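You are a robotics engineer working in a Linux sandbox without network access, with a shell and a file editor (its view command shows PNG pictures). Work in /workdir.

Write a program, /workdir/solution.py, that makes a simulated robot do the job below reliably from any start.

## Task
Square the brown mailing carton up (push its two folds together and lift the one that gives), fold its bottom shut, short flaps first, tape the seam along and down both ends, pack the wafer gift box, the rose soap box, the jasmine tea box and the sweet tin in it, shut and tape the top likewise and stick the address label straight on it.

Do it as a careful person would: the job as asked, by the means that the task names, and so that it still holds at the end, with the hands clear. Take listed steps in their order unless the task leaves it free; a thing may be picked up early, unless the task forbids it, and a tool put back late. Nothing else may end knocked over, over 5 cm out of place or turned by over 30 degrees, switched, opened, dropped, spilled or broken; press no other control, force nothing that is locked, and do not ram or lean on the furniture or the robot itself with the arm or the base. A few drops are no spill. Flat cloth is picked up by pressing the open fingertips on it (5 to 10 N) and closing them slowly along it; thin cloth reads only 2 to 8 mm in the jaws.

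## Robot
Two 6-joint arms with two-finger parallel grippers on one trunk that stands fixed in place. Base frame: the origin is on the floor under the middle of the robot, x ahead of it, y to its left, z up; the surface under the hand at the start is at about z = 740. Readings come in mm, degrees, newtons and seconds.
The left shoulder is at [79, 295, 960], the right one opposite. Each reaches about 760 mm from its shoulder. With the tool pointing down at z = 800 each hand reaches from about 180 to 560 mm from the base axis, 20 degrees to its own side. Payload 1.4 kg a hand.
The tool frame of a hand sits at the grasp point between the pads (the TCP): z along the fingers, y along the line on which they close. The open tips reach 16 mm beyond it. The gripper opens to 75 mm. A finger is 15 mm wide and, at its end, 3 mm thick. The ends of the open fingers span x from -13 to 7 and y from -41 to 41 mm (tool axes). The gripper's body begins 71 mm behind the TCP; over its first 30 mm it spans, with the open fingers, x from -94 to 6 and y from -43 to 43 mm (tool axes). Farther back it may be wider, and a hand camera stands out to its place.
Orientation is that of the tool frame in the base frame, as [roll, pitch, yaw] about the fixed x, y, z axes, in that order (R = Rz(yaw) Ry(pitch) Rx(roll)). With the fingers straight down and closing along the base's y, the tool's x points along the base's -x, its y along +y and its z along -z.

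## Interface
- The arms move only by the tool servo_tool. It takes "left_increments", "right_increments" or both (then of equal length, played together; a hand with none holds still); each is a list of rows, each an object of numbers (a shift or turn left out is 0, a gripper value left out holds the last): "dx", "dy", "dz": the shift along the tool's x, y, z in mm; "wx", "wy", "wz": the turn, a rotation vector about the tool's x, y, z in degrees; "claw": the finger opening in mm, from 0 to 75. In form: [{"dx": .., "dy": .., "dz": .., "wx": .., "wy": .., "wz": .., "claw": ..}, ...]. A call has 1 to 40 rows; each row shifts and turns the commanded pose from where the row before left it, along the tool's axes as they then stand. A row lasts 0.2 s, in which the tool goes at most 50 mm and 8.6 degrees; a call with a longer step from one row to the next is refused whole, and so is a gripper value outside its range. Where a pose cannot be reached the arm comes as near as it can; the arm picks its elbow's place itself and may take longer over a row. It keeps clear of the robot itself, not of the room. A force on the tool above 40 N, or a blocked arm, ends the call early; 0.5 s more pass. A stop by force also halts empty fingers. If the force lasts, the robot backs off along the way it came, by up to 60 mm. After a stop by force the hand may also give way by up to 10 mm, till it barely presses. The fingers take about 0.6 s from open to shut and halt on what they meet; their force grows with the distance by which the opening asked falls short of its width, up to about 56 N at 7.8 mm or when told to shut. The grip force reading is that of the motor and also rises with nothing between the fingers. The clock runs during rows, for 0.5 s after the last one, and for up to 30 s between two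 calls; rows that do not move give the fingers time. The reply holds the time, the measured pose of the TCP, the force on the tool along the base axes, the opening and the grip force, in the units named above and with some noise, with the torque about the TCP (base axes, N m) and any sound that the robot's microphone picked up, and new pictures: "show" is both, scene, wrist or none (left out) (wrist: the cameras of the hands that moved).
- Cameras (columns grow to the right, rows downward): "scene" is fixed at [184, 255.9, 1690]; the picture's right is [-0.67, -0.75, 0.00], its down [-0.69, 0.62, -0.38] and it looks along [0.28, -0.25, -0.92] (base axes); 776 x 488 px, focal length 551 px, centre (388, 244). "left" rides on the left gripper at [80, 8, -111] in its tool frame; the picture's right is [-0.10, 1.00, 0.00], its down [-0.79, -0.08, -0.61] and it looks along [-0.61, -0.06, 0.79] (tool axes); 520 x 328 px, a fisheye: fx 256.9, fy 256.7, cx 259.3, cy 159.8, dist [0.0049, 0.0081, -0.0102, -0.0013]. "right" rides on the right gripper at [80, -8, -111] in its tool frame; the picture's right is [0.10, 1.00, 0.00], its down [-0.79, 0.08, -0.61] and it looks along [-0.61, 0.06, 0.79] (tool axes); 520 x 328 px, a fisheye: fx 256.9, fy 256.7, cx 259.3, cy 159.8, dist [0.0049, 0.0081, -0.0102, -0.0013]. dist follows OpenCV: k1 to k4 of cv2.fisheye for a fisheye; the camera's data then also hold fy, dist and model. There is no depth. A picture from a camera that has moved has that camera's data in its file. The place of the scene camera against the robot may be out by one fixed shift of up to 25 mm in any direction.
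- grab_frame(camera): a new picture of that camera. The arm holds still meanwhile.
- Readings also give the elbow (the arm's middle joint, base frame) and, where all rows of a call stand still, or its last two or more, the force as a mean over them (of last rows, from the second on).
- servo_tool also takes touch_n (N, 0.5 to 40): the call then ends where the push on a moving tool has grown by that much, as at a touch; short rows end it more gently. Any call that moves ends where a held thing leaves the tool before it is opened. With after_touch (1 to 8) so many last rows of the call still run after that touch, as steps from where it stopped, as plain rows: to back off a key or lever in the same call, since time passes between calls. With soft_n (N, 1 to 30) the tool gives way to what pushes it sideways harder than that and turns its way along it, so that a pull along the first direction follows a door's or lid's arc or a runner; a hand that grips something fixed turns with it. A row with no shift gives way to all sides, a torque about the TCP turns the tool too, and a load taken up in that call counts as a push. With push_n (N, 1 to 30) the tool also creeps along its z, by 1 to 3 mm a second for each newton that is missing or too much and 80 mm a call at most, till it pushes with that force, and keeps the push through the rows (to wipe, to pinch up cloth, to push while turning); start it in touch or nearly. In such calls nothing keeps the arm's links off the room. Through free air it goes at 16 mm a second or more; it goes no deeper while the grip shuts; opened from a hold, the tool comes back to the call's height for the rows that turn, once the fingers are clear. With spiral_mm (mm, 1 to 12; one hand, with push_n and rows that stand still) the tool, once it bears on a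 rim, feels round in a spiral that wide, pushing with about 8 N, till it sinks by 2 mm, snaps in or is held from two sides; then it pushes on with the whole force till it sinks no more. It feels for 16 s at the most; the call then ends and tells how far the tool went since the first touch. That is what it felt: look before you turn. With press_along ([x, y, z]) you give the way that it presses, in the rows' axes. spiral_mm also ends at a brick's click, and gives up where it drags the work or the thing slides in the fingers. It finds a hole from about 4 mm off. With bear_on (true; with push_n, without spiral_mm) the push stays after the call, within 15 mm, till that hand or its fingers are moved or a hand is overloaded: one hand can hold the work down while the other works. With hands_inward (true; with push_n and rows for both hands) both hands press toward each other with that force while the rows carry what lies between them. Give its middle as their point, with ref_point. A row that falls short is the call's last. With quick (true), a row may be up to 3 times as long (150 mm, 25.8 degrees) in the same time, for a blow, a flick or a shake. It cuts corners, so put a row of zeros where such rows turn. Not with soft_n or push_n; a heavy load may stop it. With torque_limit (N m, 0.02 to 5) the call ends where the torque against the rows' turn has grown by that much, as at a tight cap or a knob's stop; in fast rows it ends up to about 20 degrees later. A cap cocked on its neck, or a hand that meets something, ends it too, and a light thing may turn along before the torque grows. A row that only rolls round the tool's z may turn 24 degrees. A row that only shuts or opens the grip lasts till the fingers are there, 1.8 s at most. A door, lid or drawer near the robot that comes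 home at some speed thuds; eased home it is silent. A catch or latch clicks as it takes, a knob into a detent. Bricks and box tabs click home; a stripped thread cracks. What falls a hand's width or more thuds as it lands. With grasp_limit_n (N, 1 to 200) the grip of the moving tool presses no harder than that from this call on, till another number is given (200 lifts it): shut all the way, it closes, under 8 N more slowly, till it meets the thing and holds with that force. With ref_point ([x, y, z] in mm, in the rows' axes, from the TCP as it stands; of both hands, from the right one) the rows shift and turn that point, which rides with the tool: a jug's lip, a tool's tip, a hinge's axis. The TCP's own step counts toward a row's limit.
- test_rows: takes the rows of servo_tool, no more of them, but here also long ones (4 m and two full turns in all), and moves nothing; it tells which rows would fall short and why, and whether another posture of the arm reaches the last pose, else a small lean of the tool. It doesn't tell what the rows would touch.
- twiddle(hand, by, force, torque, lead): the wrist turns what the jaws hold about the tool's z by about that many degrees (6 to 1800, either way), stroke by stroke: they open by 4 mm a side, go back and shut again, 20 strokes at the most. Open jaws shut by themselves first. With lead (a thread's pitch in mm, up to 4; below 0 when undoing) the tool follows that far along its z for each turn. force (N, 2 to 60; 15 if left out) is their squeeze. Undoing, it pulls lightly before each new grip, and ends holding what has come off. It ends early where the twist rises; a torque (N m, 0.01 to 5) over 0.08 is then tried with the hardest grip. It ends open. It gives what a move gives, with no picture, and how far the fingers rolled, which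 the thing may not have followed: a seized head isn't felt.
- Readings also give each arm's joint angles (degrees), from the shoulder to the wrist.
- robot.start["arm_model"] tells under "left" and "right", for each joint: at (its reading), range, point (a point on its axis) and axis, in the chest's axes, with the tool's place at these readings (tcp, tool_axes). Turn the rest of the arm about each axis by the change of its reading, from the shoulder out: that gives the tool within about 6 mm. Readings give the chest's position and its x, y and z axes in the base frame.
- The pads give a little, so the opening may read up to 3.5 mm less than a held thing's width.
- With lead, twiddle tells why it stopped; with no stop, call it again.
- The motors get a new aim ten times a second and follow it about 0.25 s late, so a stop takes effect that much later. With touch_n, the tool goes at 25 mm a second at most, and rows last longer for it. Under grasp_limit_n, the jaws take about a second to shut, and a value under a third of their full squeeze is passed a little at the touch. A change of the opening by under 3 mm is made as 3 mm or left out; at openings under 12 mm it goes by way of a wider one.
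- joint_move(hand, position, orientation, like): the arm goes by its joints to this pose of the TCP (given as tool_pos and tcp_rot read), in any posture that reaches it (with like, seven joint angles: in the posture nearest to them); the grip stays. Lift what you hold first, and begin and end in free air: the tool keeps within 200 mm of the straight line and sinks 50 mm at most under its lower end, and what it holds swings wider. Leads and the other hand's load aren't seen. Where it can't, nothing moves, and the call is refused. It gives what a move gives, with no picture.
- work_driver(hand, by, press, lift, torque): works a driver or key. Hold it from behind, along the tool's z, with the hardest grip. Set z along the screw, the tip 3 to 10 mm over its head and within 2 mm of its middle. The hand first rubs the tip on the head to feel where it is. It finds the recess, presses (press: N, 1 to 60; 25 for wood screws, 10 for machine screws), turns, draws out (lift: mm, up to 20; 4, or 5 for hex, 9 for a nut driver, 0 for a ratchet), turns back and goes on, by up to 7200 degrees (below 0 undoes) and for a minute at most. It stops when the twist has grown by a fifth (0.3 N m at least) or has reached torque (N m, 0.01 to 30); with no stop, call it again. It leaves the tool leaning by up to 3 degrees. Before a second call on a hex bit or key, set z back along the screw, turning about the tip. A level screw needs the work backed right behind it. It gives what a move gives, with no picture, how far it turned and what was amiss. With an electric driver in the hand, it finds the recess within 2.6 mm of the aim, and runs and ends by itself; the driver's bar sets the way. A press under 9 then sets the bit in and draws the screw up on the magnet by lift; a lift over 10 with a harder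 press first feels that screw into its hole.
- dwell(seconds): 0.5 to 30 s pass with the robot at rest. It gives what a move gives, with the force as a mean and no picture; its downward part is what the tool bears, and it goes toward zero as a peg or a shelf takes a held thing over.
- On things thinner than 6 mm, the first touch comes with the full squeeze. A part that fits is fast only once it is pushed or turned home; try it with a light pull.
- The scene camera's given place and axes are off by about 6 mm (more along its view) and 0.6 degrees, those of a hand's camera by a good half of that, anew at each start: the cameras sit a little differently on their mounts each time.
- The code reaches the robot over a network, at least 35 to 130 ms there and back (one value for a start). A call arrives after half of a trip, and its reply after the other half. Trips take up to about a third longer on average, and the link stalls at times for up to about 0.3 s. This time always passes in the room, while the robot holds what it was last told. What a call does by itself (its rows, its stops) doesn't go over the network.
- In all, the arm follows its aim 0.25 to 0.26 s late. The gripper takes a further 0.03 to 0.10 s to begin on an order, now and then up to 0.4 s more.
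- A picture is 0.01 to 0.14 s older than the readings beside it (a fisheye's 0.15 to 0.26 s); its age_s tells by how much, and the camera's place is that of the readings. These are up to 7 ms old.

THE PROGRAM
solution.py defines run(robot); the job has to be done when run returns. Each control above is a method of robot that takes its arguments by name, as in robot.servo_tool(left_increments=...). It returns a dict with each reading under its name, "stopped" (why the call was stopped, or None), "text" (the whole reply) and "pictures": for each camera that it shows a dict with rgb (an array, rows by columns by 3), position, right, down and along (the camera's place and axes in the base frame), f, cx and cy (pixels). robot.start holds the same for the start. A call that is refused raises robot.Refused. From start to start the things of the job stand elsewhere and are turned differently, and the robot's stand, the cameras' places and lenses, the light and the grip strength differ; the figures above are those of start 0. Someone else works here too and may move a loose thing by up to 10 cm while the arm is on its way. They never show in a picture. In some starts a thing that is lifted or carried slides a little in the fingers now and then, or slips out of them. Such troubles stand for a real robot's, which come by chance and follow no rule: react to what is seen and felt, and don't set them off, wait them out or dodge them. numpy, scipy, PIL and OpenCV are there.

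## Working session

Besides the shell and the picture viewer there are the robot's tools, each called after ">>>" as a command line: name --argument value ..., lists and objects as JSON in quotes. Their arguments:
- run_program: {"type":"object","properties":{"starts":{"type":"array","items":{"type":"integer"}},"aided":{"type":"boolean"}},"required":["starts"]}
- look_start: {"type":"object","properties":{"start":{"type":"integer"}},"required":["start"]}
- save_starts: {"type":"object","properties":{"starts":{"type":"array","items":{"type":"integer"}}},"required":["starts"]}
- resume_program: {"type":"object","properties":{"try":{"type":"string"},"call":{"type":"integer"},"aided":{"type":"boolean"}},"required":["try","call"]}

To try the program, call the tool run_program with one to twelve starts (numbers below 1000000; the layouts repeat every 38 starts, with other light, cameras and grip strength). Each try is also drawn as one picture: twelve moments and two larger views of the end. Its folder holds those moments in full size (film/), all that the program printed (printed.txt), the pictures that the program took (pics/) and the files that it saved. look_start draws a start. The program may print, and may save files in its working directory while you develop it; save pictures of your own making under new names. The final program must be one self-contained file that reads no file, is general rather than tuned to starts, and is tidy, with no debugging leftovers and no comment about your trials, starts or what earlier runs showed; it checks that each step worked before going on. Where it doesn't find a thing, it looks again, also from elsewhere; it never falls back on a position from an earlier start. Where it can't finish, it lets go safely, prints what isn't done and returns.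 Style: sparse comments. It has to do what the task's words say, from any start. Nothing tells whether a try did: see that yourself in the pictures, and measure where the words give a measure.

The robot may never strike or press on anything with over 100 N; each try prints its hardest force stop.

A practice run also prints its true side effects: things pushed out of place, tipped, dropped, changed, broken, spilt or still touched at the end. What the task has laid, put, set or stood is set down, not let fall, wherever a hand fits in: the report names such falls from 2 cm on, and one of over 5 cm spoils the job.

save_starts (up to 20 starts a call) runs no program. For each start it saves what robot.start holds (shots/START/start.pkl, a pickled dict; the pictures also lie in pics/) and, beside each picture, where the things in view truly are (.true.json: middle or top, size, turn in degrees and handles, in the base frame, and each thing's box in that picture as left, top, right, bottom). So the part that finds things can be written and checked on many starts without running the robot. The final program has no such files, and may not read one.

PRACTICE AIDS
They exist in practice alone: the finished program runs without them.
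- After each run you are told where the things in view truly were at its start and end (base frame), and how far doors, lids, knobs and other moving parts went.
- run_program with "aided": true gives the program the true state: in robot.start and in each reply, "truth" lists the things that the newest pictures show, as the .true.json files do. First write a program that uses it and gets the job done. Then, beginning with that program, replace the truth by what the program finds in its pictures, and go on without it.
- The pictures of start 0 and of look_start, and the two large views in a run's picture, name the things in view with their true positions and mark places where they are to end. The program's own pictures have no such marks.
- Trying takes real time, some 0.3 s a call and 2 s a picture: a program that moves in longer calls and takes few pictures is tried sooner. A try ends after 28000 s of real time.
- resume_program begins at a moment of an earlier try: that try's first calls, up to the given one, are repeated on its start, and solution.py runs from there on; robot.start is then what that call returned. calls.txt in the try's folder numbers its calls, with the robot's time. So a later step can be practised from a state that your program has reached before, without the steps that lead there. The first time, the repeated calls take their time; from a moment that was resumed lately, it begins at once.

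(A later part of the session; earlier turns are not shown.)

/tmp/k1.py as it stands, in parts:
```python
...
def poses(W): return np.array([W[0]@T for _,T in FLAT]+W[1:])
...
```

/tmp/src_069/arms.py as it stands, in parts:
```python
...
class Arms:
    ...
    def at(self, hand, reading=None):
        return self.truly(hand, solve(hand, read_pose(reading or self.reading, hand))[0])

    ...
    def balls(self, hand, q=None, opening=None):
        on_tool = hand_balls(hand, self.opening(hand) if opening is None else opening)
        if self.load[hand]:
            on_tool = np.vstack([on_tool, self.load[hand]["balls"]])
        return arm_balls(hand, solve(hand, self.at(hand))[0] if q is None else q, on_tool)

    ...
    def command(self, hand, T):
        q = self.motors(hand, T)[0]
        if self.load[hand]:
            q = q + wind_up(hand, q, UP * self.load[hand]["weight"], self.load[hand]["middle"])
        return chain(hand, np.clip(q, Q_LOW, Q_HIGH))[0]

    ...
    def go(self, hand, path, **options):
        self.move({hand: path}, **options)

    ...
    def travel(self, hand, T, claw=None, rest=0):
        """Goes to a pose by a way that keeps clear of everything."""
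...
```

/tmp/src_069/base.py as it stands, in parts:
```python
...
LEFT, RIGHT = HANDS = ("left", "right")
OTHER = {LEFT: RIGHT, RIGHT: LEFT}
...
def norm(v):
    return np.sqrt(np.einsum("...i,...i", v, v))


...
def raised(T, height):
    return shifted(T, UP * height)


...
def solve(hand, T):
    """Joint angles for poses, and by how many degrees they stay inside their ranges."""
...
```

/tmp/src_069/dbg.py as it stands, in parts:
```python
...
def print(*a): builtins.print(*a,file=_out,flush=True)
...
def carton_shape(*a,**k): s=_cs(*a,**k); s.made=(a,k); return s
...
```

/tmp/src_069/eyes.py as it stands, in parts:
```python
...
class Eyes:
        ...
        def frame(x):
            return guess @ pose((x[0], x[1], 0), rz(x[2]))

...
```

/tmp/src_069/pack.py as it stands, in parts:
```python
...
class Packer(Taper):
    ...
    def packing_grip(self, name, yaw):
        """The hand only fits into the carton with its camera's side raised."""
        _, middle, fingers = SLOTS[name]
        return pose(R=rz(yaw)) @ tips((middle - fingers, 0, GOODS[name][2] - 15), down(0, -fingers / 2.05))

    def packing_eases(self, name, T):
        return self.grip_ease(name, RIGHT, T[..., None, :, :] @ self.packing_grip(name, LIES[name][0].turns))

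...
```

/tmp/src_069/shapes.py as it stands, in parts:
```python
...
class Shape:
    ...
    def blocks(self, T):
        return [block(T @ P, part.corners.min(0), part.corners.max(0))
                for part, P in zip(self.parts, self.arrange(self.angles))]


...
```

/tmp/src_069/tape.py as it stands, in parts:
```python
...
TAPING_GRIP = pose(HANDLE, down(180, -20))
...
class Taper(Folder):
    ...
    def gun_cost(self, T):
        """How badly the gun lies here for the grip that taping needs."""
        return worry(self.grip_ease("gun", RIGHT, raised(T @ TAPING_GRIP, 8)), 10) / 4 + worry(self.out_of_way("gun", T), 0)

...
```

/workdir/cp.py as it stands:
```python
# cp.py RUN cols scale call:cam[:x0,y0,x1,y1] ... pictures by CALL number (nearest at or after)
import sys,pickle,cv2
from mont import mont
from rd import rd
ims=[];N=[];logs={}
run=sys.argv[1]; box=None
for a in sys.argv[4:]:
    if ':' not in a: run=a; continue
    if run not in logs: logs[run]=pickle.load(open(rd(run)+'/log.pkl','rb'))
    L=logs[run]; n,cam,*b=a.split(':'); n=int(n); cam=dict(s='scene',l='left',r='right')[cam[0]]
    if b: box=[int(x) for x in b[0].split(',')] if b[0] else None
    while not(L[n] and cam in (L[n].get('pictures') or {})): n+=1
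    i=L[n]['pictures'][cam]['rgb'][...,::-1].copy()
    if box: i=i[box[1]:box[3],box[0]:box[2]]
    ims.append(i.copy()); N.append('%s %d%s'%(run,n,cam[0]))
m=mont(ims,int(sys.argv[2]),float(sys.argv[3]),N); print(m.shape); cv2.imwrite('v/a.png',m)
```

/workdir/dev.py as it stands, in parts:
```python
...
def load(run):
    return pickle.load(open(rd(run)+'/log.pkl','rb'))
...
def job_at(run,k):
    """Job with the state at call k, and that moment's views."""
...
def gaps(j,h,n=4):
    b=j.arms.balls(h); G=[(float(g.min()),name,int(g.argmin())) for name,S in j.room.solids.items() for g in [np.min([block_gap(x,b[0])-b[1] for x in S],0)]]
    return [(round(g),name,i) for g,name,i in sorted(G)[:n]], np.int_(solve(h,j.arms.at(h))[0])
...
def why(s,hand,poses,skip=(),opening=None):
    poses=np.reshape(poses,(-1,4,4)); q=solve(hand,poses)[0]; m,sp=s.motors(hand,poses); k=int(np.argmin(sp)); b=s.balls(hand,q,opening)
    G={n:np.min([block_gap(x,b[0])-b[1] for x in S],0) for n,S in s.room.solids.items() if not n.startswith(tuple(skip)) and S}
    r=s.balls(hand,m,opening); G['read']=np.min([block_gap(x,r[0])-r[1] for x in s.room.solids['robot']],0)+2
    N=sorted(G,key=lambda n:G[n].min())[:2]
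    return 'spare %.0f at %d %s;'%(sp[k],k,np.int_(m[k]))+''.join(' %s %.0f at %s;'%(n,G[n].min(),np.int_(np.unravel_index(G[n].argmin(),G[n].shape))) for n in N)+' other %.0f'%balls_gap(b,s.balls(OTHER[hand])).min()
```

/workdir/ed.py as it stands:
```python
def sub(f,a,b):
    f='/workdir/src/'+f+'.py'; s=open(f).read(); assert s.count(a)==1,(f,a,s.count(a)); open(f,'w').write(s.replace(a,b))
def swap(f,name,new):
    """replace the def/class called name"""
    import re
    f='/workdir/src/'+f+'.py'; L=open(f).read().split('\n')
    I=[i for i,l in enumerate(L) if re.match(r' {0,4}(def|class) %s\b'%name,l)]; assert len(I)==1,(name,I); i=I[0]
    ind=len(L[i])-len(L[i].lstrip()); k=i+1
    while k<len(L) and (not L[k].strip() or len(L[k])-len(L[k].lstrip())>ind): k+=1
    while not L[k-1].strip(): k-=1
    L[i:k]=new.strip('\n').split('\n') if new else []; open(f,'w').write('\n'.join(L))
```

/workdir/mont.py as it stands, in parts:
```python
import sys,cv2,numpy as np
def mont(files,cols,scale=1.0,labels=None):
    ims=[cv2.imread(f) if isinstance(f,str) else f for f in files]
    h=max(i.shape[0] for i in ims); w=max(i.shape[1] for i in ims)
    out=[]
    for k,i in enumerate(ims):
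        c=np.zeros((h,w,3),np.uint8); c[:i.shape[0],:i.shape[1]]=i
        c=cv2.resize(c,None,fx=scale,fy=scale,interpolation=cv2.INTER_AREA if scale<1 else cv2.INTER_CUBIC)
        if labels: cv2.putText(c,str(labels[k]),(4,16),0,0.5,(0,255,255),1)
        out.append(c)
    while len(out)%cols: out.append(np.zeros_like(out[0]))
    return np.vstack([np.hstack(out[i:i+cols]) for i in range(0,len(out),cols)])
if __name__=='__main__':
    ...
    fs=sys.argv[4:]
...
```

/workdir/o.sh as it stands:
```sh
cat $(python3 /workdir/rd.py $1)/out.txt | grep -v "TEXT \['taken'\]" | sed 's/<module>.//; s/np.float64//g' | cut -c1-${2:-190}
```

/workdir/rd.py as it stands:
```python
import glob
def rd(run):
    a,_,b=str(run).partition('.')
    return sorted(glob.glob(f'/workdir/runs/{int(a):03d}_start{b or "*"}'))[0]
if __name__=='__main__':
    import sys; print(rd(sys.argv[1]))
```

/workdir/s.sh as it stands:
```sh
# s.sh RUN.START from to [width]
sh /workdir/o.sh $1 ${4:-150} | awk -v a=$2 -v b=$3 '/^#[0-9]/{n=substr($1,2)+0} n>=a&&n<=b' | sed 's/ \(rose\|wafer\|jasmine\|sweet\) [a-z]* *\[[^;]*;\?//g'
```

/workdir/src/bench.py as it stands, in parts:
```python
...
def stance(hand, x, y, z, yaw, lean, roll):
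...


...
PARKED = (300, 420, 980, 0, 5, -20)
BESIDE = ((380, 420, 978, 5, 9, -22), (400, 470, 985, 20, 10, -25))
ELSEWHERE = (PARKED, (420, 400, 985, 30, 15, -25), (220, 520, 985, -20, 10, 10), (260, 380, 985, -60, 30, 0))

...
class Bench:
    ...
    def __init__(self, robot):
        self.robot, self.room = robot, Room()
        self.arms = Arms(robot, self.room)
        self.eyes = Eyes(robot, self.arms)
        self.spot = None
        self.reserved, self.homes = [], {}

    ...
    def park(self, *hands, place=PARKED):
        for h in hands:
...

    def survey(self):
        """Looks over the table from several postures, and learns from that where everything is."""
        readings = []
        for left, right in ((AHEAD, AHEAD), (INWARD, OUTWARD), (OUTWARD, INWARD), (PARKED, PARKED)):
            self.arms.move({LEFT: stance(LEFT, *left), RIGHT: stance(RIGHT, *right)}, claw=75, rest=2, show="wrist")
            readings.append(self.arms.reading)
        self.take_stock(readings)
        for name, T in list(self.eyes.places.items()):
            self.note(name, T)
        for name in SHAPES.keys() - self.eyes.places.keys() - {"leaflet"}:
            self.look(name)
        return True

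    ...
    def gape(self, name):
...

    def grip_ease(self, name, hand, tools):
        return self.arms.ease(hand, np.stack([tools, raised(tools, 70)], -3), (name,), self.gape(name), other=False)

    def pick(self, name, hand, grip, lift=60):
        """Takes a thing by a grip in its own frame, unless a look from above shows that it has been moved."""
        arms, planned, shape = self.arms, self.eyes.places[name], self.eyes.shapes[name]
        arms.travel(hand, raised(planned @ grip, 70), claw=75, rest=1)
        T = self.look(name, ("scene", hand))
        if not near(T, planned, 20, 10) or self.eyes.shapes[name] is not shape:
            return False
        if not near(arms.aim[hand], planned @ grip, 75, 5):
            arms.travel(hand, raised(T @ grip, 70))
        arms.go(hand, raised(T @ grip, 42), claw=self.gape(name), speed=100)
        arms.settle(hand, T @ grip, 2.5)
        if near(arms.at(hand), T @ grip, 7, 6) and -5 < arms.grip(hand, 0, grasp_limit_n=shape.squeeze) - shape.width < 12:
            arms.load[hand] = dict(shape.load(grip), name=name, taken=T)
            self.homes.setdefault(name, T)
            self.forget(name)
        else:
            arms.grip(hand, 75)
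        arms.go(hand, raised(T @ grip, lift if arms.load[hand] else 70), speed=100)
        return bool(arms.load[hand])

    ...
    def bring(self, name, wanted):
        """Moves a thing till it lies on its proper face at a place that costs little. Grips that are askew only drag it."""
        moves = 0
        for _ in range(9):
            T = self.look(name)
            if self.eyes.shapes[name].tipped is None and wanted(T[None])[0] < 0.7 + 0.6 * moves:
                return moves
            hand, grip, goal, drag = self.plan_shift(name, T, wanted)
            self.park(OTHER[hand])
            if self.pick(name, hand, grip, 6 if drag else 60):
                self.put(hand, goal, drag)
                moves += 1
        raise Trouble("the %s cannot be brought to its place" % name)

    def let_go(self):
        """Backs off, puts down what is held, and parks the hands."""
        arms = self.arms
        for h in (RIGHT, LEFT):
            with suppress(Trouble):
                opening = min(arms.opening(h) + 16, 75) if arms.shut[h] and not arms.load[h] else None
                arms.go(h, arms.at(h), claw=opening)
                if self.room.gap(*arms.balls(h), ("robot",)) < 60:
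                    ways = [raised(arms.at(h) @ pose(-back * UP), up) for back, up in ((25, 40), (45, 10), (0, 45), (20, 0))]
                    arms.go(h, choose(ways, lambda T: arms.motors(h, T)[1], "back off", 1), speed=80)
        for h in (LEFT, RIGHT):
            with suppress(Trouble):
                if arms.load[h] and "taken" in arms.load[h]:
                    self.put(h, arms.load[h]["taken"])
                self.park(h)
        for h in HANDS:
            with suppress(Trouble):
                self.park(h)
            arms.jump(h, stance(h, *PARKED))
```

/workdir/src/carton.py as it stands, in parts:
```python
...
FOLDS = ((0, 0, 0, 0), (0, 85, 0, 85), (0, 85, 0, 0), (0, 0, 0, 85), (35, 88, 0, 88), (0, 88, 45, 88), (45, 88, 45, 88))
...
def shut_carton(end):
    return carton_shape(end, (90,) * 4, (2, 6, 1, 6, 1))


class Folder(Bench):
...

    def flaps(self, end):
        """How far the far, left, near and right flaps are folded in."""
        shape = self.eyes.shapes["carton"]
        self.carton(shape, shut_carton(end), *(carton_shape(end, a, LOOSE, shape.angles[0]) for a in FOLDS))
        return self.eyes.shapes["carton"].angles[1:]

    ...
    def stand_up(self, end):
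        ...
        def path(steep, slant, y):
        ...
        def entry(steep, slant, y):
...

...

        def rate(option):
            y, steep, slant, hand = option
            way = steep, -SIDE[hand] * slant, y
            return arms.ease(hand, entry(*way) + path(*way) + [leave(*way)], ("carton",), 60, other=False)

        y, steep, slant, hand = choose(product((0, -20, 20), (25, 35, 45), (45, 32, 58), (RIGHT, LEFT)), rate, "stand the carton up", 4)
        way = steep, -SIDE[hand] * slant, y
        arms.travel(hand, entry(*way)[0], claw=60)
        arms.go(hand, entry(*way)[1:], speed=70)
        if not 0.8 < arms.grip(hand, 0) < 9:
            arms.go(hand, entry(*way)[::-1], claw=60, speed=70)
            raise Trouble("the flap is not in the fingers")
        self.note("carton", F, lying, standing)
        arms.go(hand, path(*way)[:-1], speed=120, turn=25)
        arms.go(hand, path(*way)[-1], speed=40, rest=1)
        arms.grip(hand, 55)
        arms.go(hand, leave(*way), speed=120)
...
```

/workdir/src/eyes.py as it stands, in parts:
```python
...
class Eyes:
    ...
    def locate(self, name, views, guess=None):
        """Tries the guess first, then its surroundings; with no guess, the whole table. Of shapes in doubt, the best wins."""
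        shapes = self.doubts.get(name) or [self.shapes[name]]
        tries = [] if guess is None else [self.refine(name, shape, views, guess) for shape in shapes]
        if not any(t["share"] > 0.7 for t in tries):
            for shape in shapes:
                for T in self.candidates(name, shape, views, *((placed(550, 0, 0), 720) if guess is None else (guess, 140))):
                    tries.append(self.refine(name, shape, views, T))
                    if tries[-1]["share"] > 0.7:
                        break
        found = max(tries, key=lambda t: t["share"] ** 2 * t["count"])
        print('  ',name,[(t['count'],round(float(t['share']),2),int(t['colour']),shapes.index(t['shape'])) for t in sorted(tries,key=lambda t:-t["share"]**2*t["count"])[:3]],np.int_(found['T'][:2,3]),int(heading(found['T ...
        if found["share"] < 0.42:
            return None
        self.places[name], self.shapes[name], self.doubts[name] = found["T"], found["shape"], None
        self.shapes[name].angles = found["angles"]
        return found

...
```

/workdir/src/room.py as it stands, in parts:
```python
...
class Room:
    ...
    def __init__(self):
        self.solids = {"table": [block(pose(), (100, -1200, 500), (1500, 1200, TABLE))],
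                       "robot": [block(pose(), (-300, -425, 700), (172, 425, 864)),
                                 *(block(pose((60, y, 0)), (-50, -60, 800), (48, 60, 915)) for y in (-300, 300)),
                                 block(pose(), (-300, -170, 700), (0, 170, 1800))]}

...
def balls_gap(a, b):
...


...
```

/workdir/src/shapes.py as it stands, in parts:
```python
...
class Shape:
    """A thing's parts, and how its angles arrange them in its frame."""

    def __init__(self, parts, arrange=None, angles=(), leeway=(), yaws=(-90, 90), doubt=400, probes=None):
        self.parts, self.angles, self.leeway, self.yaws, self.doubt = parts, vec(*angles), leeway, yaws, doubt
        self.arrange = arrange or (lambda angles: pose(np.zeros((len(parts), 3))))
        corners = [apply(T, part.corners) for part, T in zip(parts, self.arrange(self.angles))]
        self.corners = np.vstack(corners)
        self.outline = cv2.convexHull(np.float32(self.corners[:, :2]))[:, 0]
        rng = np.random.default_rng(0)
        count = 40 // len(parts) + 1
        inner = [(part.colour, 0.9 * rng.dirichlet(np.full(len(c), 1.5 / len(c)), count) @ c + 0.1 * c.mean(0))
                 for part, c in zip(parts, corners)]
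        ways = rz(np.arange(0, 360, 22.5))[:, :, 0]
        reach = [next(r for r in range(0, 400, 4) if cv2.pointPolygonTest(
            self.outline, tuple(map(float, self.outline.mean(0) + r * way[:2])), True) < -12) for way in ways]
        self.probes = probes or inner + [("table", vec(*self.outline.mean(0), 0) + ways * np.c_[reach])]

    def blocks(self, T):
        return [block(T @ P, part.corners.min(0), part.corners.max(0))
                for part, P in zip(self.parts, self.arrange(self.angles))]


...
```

```bash
cd /workdir && export OMP_NUM_THREADS=1; cat > /tmp/e.py <<'E'
from ed import *
sub('shapes','''angles arrange them in its frame."""
''','''angles arrange them in its frame."""

    odds = 1.0
''')
sub('carton','''    return carton_shape(end, (90,) * 4, (2, 6, 1, 6, 1))
''','''    """It is given better odds, since a tape's edges look like those of half-open flaps."""
    shape = carton_shape(end, (90,) * 4, (2, 6, 1, 6, 1))
    shape.odds = 1.55
    return shape
''')
sub('eyes','found = max(tries, key=lambda t: t["share"] ** 2 * t["count"])','found = max(tries, key=lambda t: t["share"] ** 2 * t["count"] * t["shape"].odds)')
from dev import *
for r,ks in(('71.37',(153,154,155,156)),('71.3',(164,168))):
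    L=load(r)
    for k in ks:
        if 't' not in L[k]: continue
        j,V=job_at(r,k); print(r,k,L[k]['right_joint angles'],solve(RIGHT,j.arms.sent[RIGHT])[0], why(j.arms,RIGHT,j.arms.aim[RIGHT],('gun','table')))
j,V=job_at('71.3',167); T=j.eyes.places['gun']@TAPING_GRIP
for z in (70,42,0): print(z,why(j.arms,RIGHT,raised(T,z),('gun','table'),56), j.arms.command(RIGHT,raised(T,z))[:3,3])
print(j.gun_cost(j.eyes.places['gun']))
E
python3 - < /tmp/e.py | cut -c1-250; sh s.sh 71.3 163 168 120 | grep "^#"; sh s.sh 71.24 395 412 140 | grep -v "^    T\|^   [wrsgf]" | head -14
```

```text
71.37 153 [-24.8, 46.9, 0.0, 91.0, 30.0, 69.2, 109.0] [-24.9  45.4  91.3  29.4  65.4 109.2] spare 6 at 0 [-25  46  93  30  69 108]; rose soap box 23 at [ 0 31]; robot 39 at [ 0 48]; other 544
71.37 154 [-25.0, 46.4, 0.0, 92.7, 28.7, 68.6, 108.9] [-25.2  44.6  92.9  28.7  65.3 109. ] spare 6 at 0 [-25  48  94  27  69 108]; rose soap box 15 at [ 0 18]; robot 37 at [ 0 35]; other 545
71.37 155 [-25.2, 47.3, 0.0, 93.7, 26.2, 68.2, 108.5] [-25.2  48.1  94.2  28.   69.8 108.7] spare 6 at 0 [-25  48  94  27  69 108]; rose soap box 15 at [ 0 18]; robot 37 at [ 0 35]; other 545
71.37 156 [-25.3, 47.2, 0.0, 93.7, 26.2, 68.0, 108.4] [-25.2  47.3  93.6  26.3  68.  108.5] spare 7 at 0 [-25  47  93  26  68 108]; rose soap box 17 at [ 0 18]; robot 38 at [ 0 35]; other 544
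71.3 168 [-125.1, 6.5, 0.0, 138.6, 38.8, 69.8, 76.8] [-125.1    6.5  138.6   38.8   69.7   76.8] spare 22 at 0 [-125    6  138   38   69   76]; robot 16 at [ 0 21]; read 19 at [ 0 21]; other 331
70 spare 21 at 0 [-126    6  137   40   70   75]; robot 16 at [ 0 21]; read 19 at [ 0 21]; other 331 [  11.4 -529.1  843.7]
42 spare 21 at 0 [-126   11  140   32   70   75]; read 8 at [ 0 21]; robot 9 at [ 0 21]; other 337 [  12.  -528.   816.7]
0 spare 21 at 0 [-126   19  143   21   70   75]; read 7 at [ 0 21]; robot 9 at [ 0 21]; other 347 [  12.7 -526.4  776.4]
0.3172479785225181
#163 seal/fold_long r t 303.4 [ 384 -182 1001] e [ 1 -1 -1] F [-3.3  1.2 -2.1] op 25.9
#165 pick/travel r t 311.9 [  18 -532  843] e [ 1 -1  3] F [ 0.  -1.1 -0.1] op 74.9
#168 take_gun/pick r t 313.8 [  17 -532  842] e [ 4 -2 30] F [ 0.  -0.7  0.2] op 55.9
#395 park/travel r t 731.3 [ 296 -413  974] e [-4  7 -6] F [ 0.5 -0.2  0.1] op 75.0
   jasmine tea box [(92, 0.9, 60, 0)] [348 149] -3 []
  
   jasmine tea box [(92, 0.9, 60, 0)] [348 149] -3 []
   carton [(1072, 0.89, 145, 0)] [411 -46] 30 [ 1  1  1  1 -1]
   chose reach into the carton 11.4 [[[ -0.5   0.9  -0.1 402.8]
  [  0.8   0.5   0.4 -26.6]
  [  0.4   0.1  -0.9 983.2]
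  [  0.    0.    (1, 0.0s)
#399 pick/travel r t 739.4 [330 165 860] e [-2 14 12] F [ 0.3 -0.9 -0.1] op 75.0
   jasmine tea box [(28, 0.76, 62, 0)] [343 151] -3 []
#402 pack/pick r t 740.7 [325 168 833] e [-2 15 12] F [-1.6 -6.3  0.9] op 75.0
#403 pick/settle r t 742.1 [324 169 808] e [-3 17 30] F [-2.5 -3.6  7.3] op 74.5
#404 pick/settle r t 743.0 [326 169 807] e [-2 21 36] F [-2.1 -4.3 10.1] op 74.5
```

```bash
cd /workdir && export OMP_NUM_THREADS=1; cat > /tmp/e.py <<'E'
from dev import *
for k in (399,402,403,404):
    j,V=job_at('71.24',k); print(k,gaps(j,RIGHT,4), (j.arms.at(RIGHT)-j.arms.aim[RIGHT])[:3,3])
j,V=job_at('71.24',398); n='jasmine tea box'; T=j.eyes.places[n]; print(j.packing_eases(n,T))
for y in (0,180): print(why(j.arms,RIGHT,T@j.packing_grip(n,y),(n,),75))
E
python3 - < /tmp/e.py | cut -c1-250; python3 cp.py 71.24 2 1.0 400:scene:250,150,650,488 401:right
```

```text
399 ([(31, 'feeder', 11), (32, 'robot', 35), (59, 'jasmine tea box', 0), (66, 'carton', 0)], array([  70,   53,   62,   56,  111, -107])) [-0.8  3.9  3.6]
402 ([(16, 'feeder', 12), (31, 'robot', 35), (32, 'jasmine tea box', 0), (68, 'table', 0)], array([  70,   56,   64,   52,  111, -106])) [-1.3  4.1 46.1]
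403 ([(2, 'feeder', 16), (9, 'jasmine tea box', 0), (29, 'robot', 35), (43, 'table', 0)], array([  70,   58,   66,   48,  111, -106])) [-2.4  9.9 29.4]
404 ([(3, 'feeder', 16), (8, 'jasmine tea box', 0), (29, 'robot', 35), (42, 'table', 0)], array([  70,   57,   68,   46,  111, -106])) [ 0.  13.3 36.2]
[-68.5   3.1]
spare -64 at 0 [47 81 23 88 71 47]; carton's inside -41 at [ 0 21]; carton -31 at [ 0 23]; other 247
spare 8 at 0 [  70   60   63   47  110 -108]; feeder 6 at [ 0 18]; table 23 at [0 0]; other 110
(338, 800, 3)
```

View /workdir/v/a.png

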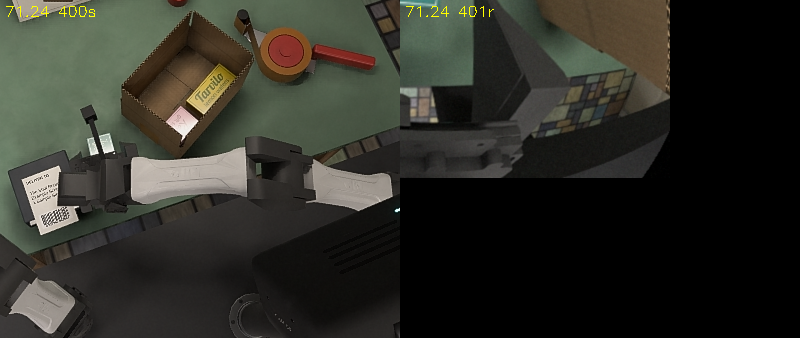

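```bash
cd /workdir && export OMP_NUM_THREADS=1; cat > /tmp/e.py <<'E'
from ed import *
sub('bench','self.reserved, self.homes = [], {}','self.reserved, self.homes, self.failed = [], {}, []')
swap('bench','grip_ease','''
    def grip_ease(self, name, hand, tools):
        """The ease of tool poses at a thing. It is lower near those at which a grip has failed."""
        ease = self.arms.ease(hand, np.stack([tools, raised(tools, 70)], -3), (name,), self.gape(name), other=False)
        for T in (T for h, T in self.failed if h == hand):
            alike = (norm((tools - T)[..., :3, 3]) < 25) & (norm((tools - T)[..., :3, :3]).max(-1) < 0.2)
            ease = np.where(alike, np.minimum(ease, 4) - 3, ease)
        return ease
''')
sub('bench','''        arms.go(hand, raised(T @ grip, 42), claw=self.gape(name), speed=100)
''','''        self.failed.append((hand, T @ grip))
        arms.go(hand, raised(T @ grip, 42), claw=self.gape(name), speed=100)
''')
sub('bench','''            self.homes.setdefault(name, T)
''','''            self.failed.pop()
            self.homes.setdefault(name, T)
''')
sub('bench','for back, up in ((25, 40), (45, 10), (0, 45), (20, 0))]','for back, up in ((20, 75), (25, 40), (45, 10), (0, 45), (20, 0))]')
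sub('carton','''    def flaps(self, end):''','''    def let_go(self):
        """Leaves room for flaps that spring up."""
        if "carton" in self.eyes.places and self.eyes.shapes["carton"].angles[1] > 70:
            self.room.solids["carton"] += carton_shape(self.eyes.shapes["carton"].end, FOLDS[-1]).blocks(self.eyes.places["carton"])
        super().let_go()

    def flaps(self, end):''')
sub('room','(-300, -425, 700), (172, 425, 864)','(-300, -435, 700), (172, 435, 864)')
sub('bench','''ELSEWHERE = (PARKED, (420, 400, 985, 30, 15, -25), (220, 520, 985, -20, 10, 10), (260, 380, 985, -60, 30, 0))''','''ASIDE = (220, 520, 985, -20, 10, 10)
ELSEWHERE = (PARKED, (420, 400, 985, 30, 15, -25), ASIDE, (260, 380, 985, -60, 30, 0))''')
sub('bench','''    def survey(self):''','''    def make_way(self, hand, poses):
        """Parks the other hand clear of these poses."""
        def gap(place):
            other = self.arms.balls(OTHER[hand], solve(OTHER[hand], stance(OTHER[hand], *place))[0])
            return balls_gap(self.arms.balls(hand, solve(hand, poses)[0]), other).min()

        self.park(OTHER[hand], place=max((PARKED, ASIDE), key=lambda place: min(gap(place), 40)))

    def survey(self):''')
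sub('bench','''            self.park(OTHER[hand])
            if self.pick''','''            self.make_way(hand, np.array([T, goal]) @ grip)
            if self.pick''')
sub('carton','''        arms.travel(hand, entry(*way)[0], claw=60)
''','''        self.make_way(hand, entry(*way) + path(*way))
        arms.travel(hand, entry(*way)[0], claw=60)
''')
from dev import *
j,V=job_at('71.20',79); a=j.arms
for p in (PARKED,ASIDE,(120,560,985,-50,15,0),(300,520,985,-20,20,0),(380,470,985,0,25,0)): 
    b=a.balls(LEFT); o=a.balls(RIGHT,solve(RIGHT,stance(RIGHT,*p))[0]); D=norm(b[0][:,None]-o[0])-b[1][:,None]-o[1]; print(p,D.min(),np.unravel_index(D.argmin(),D.shape),solve(RIGHT,stance(RIGHT,*p)))
E
python3 - < /tmp/e.py | cut -c1-250; sh s.sh 71.33 238 310 150 | grep -E "^   gun|TEXT|shift" | head -12; python3 cp.py 71.33 2 0.8 246:scene 248:right
```

```text
(300, 420, 980, 0, 5, -20) 29.37442721304555 (np.int64(7), np.int64(35)) (array([-33.2,  13.2,  91.6,  82.5,  70.7, -35.3]), np.float64(4.472032775303916))
(220, 520, 985, -20, 10, 10) 28.211951972276452 (np.int64(18), np.int64(35)) (array([-48.8,  -8.6, 111.2,  64.4,  84.4, -67.3]), np.float64(22.61224825316873))
(120, 560, 985, -50, 15, 0) 38.75207729904487 (np.int64(18), np.int64(35)) (array([ -77.1,    1.5,  100.9,   86.8,   78.1, -128.1]), np.float64(-12.057991185190076))
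(300, 520, 985, -20, 20, 0) 33.233355649805844 (np.int64(18), np.int64(35)) (array([-45. ,   7.7,  94.3,  69.3,  71.9, -63.6]), np.float64(17.72961803384935))
(380, 470, 985, 0, 25, 0) 27.974675475071024 (np.int64(18), np.int64(35)) (array([-30.4,   7.8,  95.6,  54.7,  77.6, -28. ]), np.float64(32.34263489505551))
  TEXT ['heard: thud', 'stopped in row 17 (right hand): the held thing left the tool; the commanded pose is now the measured one']
   gun [(61, 0.43, 25, 1), (45, 0.33, 23, 1), (28, 0.2, 31, 1)] [348 -76] -75 []
   gun [(61, 0.42, 25, 0), (60, 0.41, 25, 0), (45, 0.34, 25, 0)] [348 -75] -75 []
   gun [(61, 0.42, 25, 0), (60, 0.41, 25, 0), (45, 0.34, 25, 0)] [348 -75] -75 []
   gun [(61, 0.42, 25, 0), (45, 0.35, 23, 0), (32, 0.21, 31, 0)] [348 -76] -75 []
   shift gun left  cost inf [348 -76] -75 -> [ 275 -420] -90 z [ 0.2  0.  -1. ]
=== TROUBLE in seal: no room or reach to move the gun [bring/plan_shift] at call 248 (no readings)
   gun [(62, 0.43, 34, 0), (61, 0.41, 34, 0), (44, 0.34, 36, 0)] [347 -72] -75 []
   gun [(61, 0.43, 34, 0), (61, 0.42, 34, 0), (43, 0.33, 34, 0)] [347 -71] -75 []
   shift gun left  cost inf [347 -71] -75 -> [ 275 -420] -90 z [ 0.2  0.  -1. ]
=== TROUBLE in seal: no room or reach to move the gun [bring/plan_shift] at call 255 (no readings)
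   gun [(61, 0.42, 34, 0), (60, 0.41, 34, 0), (44, 0.34, 31, 0)] [348 -75] -75 []
(390, 1242, 3)
```

View /workdir/v/a.png

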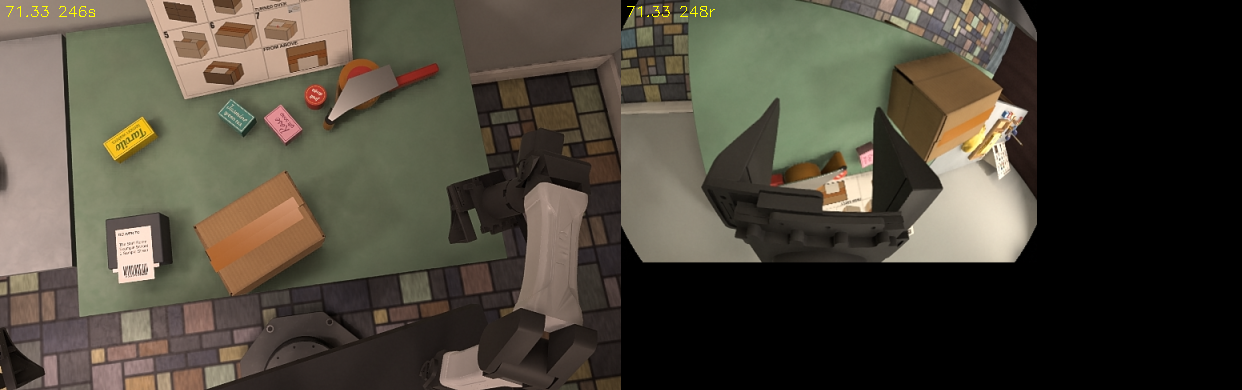

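```bash
cd /workdir && wc -l src/*.py && cat cb.py xb.py dall.sh
```

```text
   177 src/arms.py
   203 src/base.py
   254 src/bench.py
   220 src/cam.py
   450 src/carton.py
   111 src/dbg.py
   155 src/eyes.py
    56 src/job.py
   138 src/label.py
    73 src/pack.py
   102 src/room.py
   139 src/shapes.py
   147 src/tape.py
    51 src/truth.py
     1 src/x.py
  2277 total
import re
src=''.join(open(f'src/{f}.py').read() for f in open('order.txt').read().split())
src=''.join(l for l in src.splitlines(True) if not re.match(r"\s*(print\('|pic\(|fit\.last)",l))
compile(src,'solution.py','exec')
open('solution.py','w').write(src); print(len(src.splitlines()),'lines')
import sys,pickle,glob,base64,os
src=''.join(open(f'src/{f}.py').read() for f in open('order.txt').read().split()+['dbg','x'])
if len(sys.argv)>1:
    d=__import__('rd').rd(sys.argv[1]); n=int(sys.argv[2])
    L=pickle.load(open(d+'/log.pkl','rb'))
    rd=[r for r in L[:n+1] if r and 'left_tool_pos' in r][-1]
    truth={t['name'].replace('brown mailing carton','c'):t for r in L[:n+1] if r and r.get('pictures') for t in r.get('truth') or []}
    st=dict(n=n,state=L[n]['state'],truth=truth,reading={k:v for k,v in rd.items() if k not in('pictures','state','truth')})
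    src=src.replace('STATE=None','STATE=%r'%base64.b64encode(pickle.dumps(st)).decode()); print('resume',d,'t',rd['t'])
compile(src,'solution.py','exec')
open('solution.py','w').write(src)
export OMP_NUM_THREADS=1; cd /workdir
L=${@:-$(seq 0 37)}; A=$(echo $L | tr ' ' '\n' | awk 'NR%2'); B=$(echo $L | tr ' ' '\n' | awk '!(NR%2)')
python3 dry.py s $A > /tmp/d1.txt 2>&1 & python3 dry.py s $B > /tmp/d2.txt 2>&1; wait; sort -n /tmp/d1.txt /tmp/d2.txt
```

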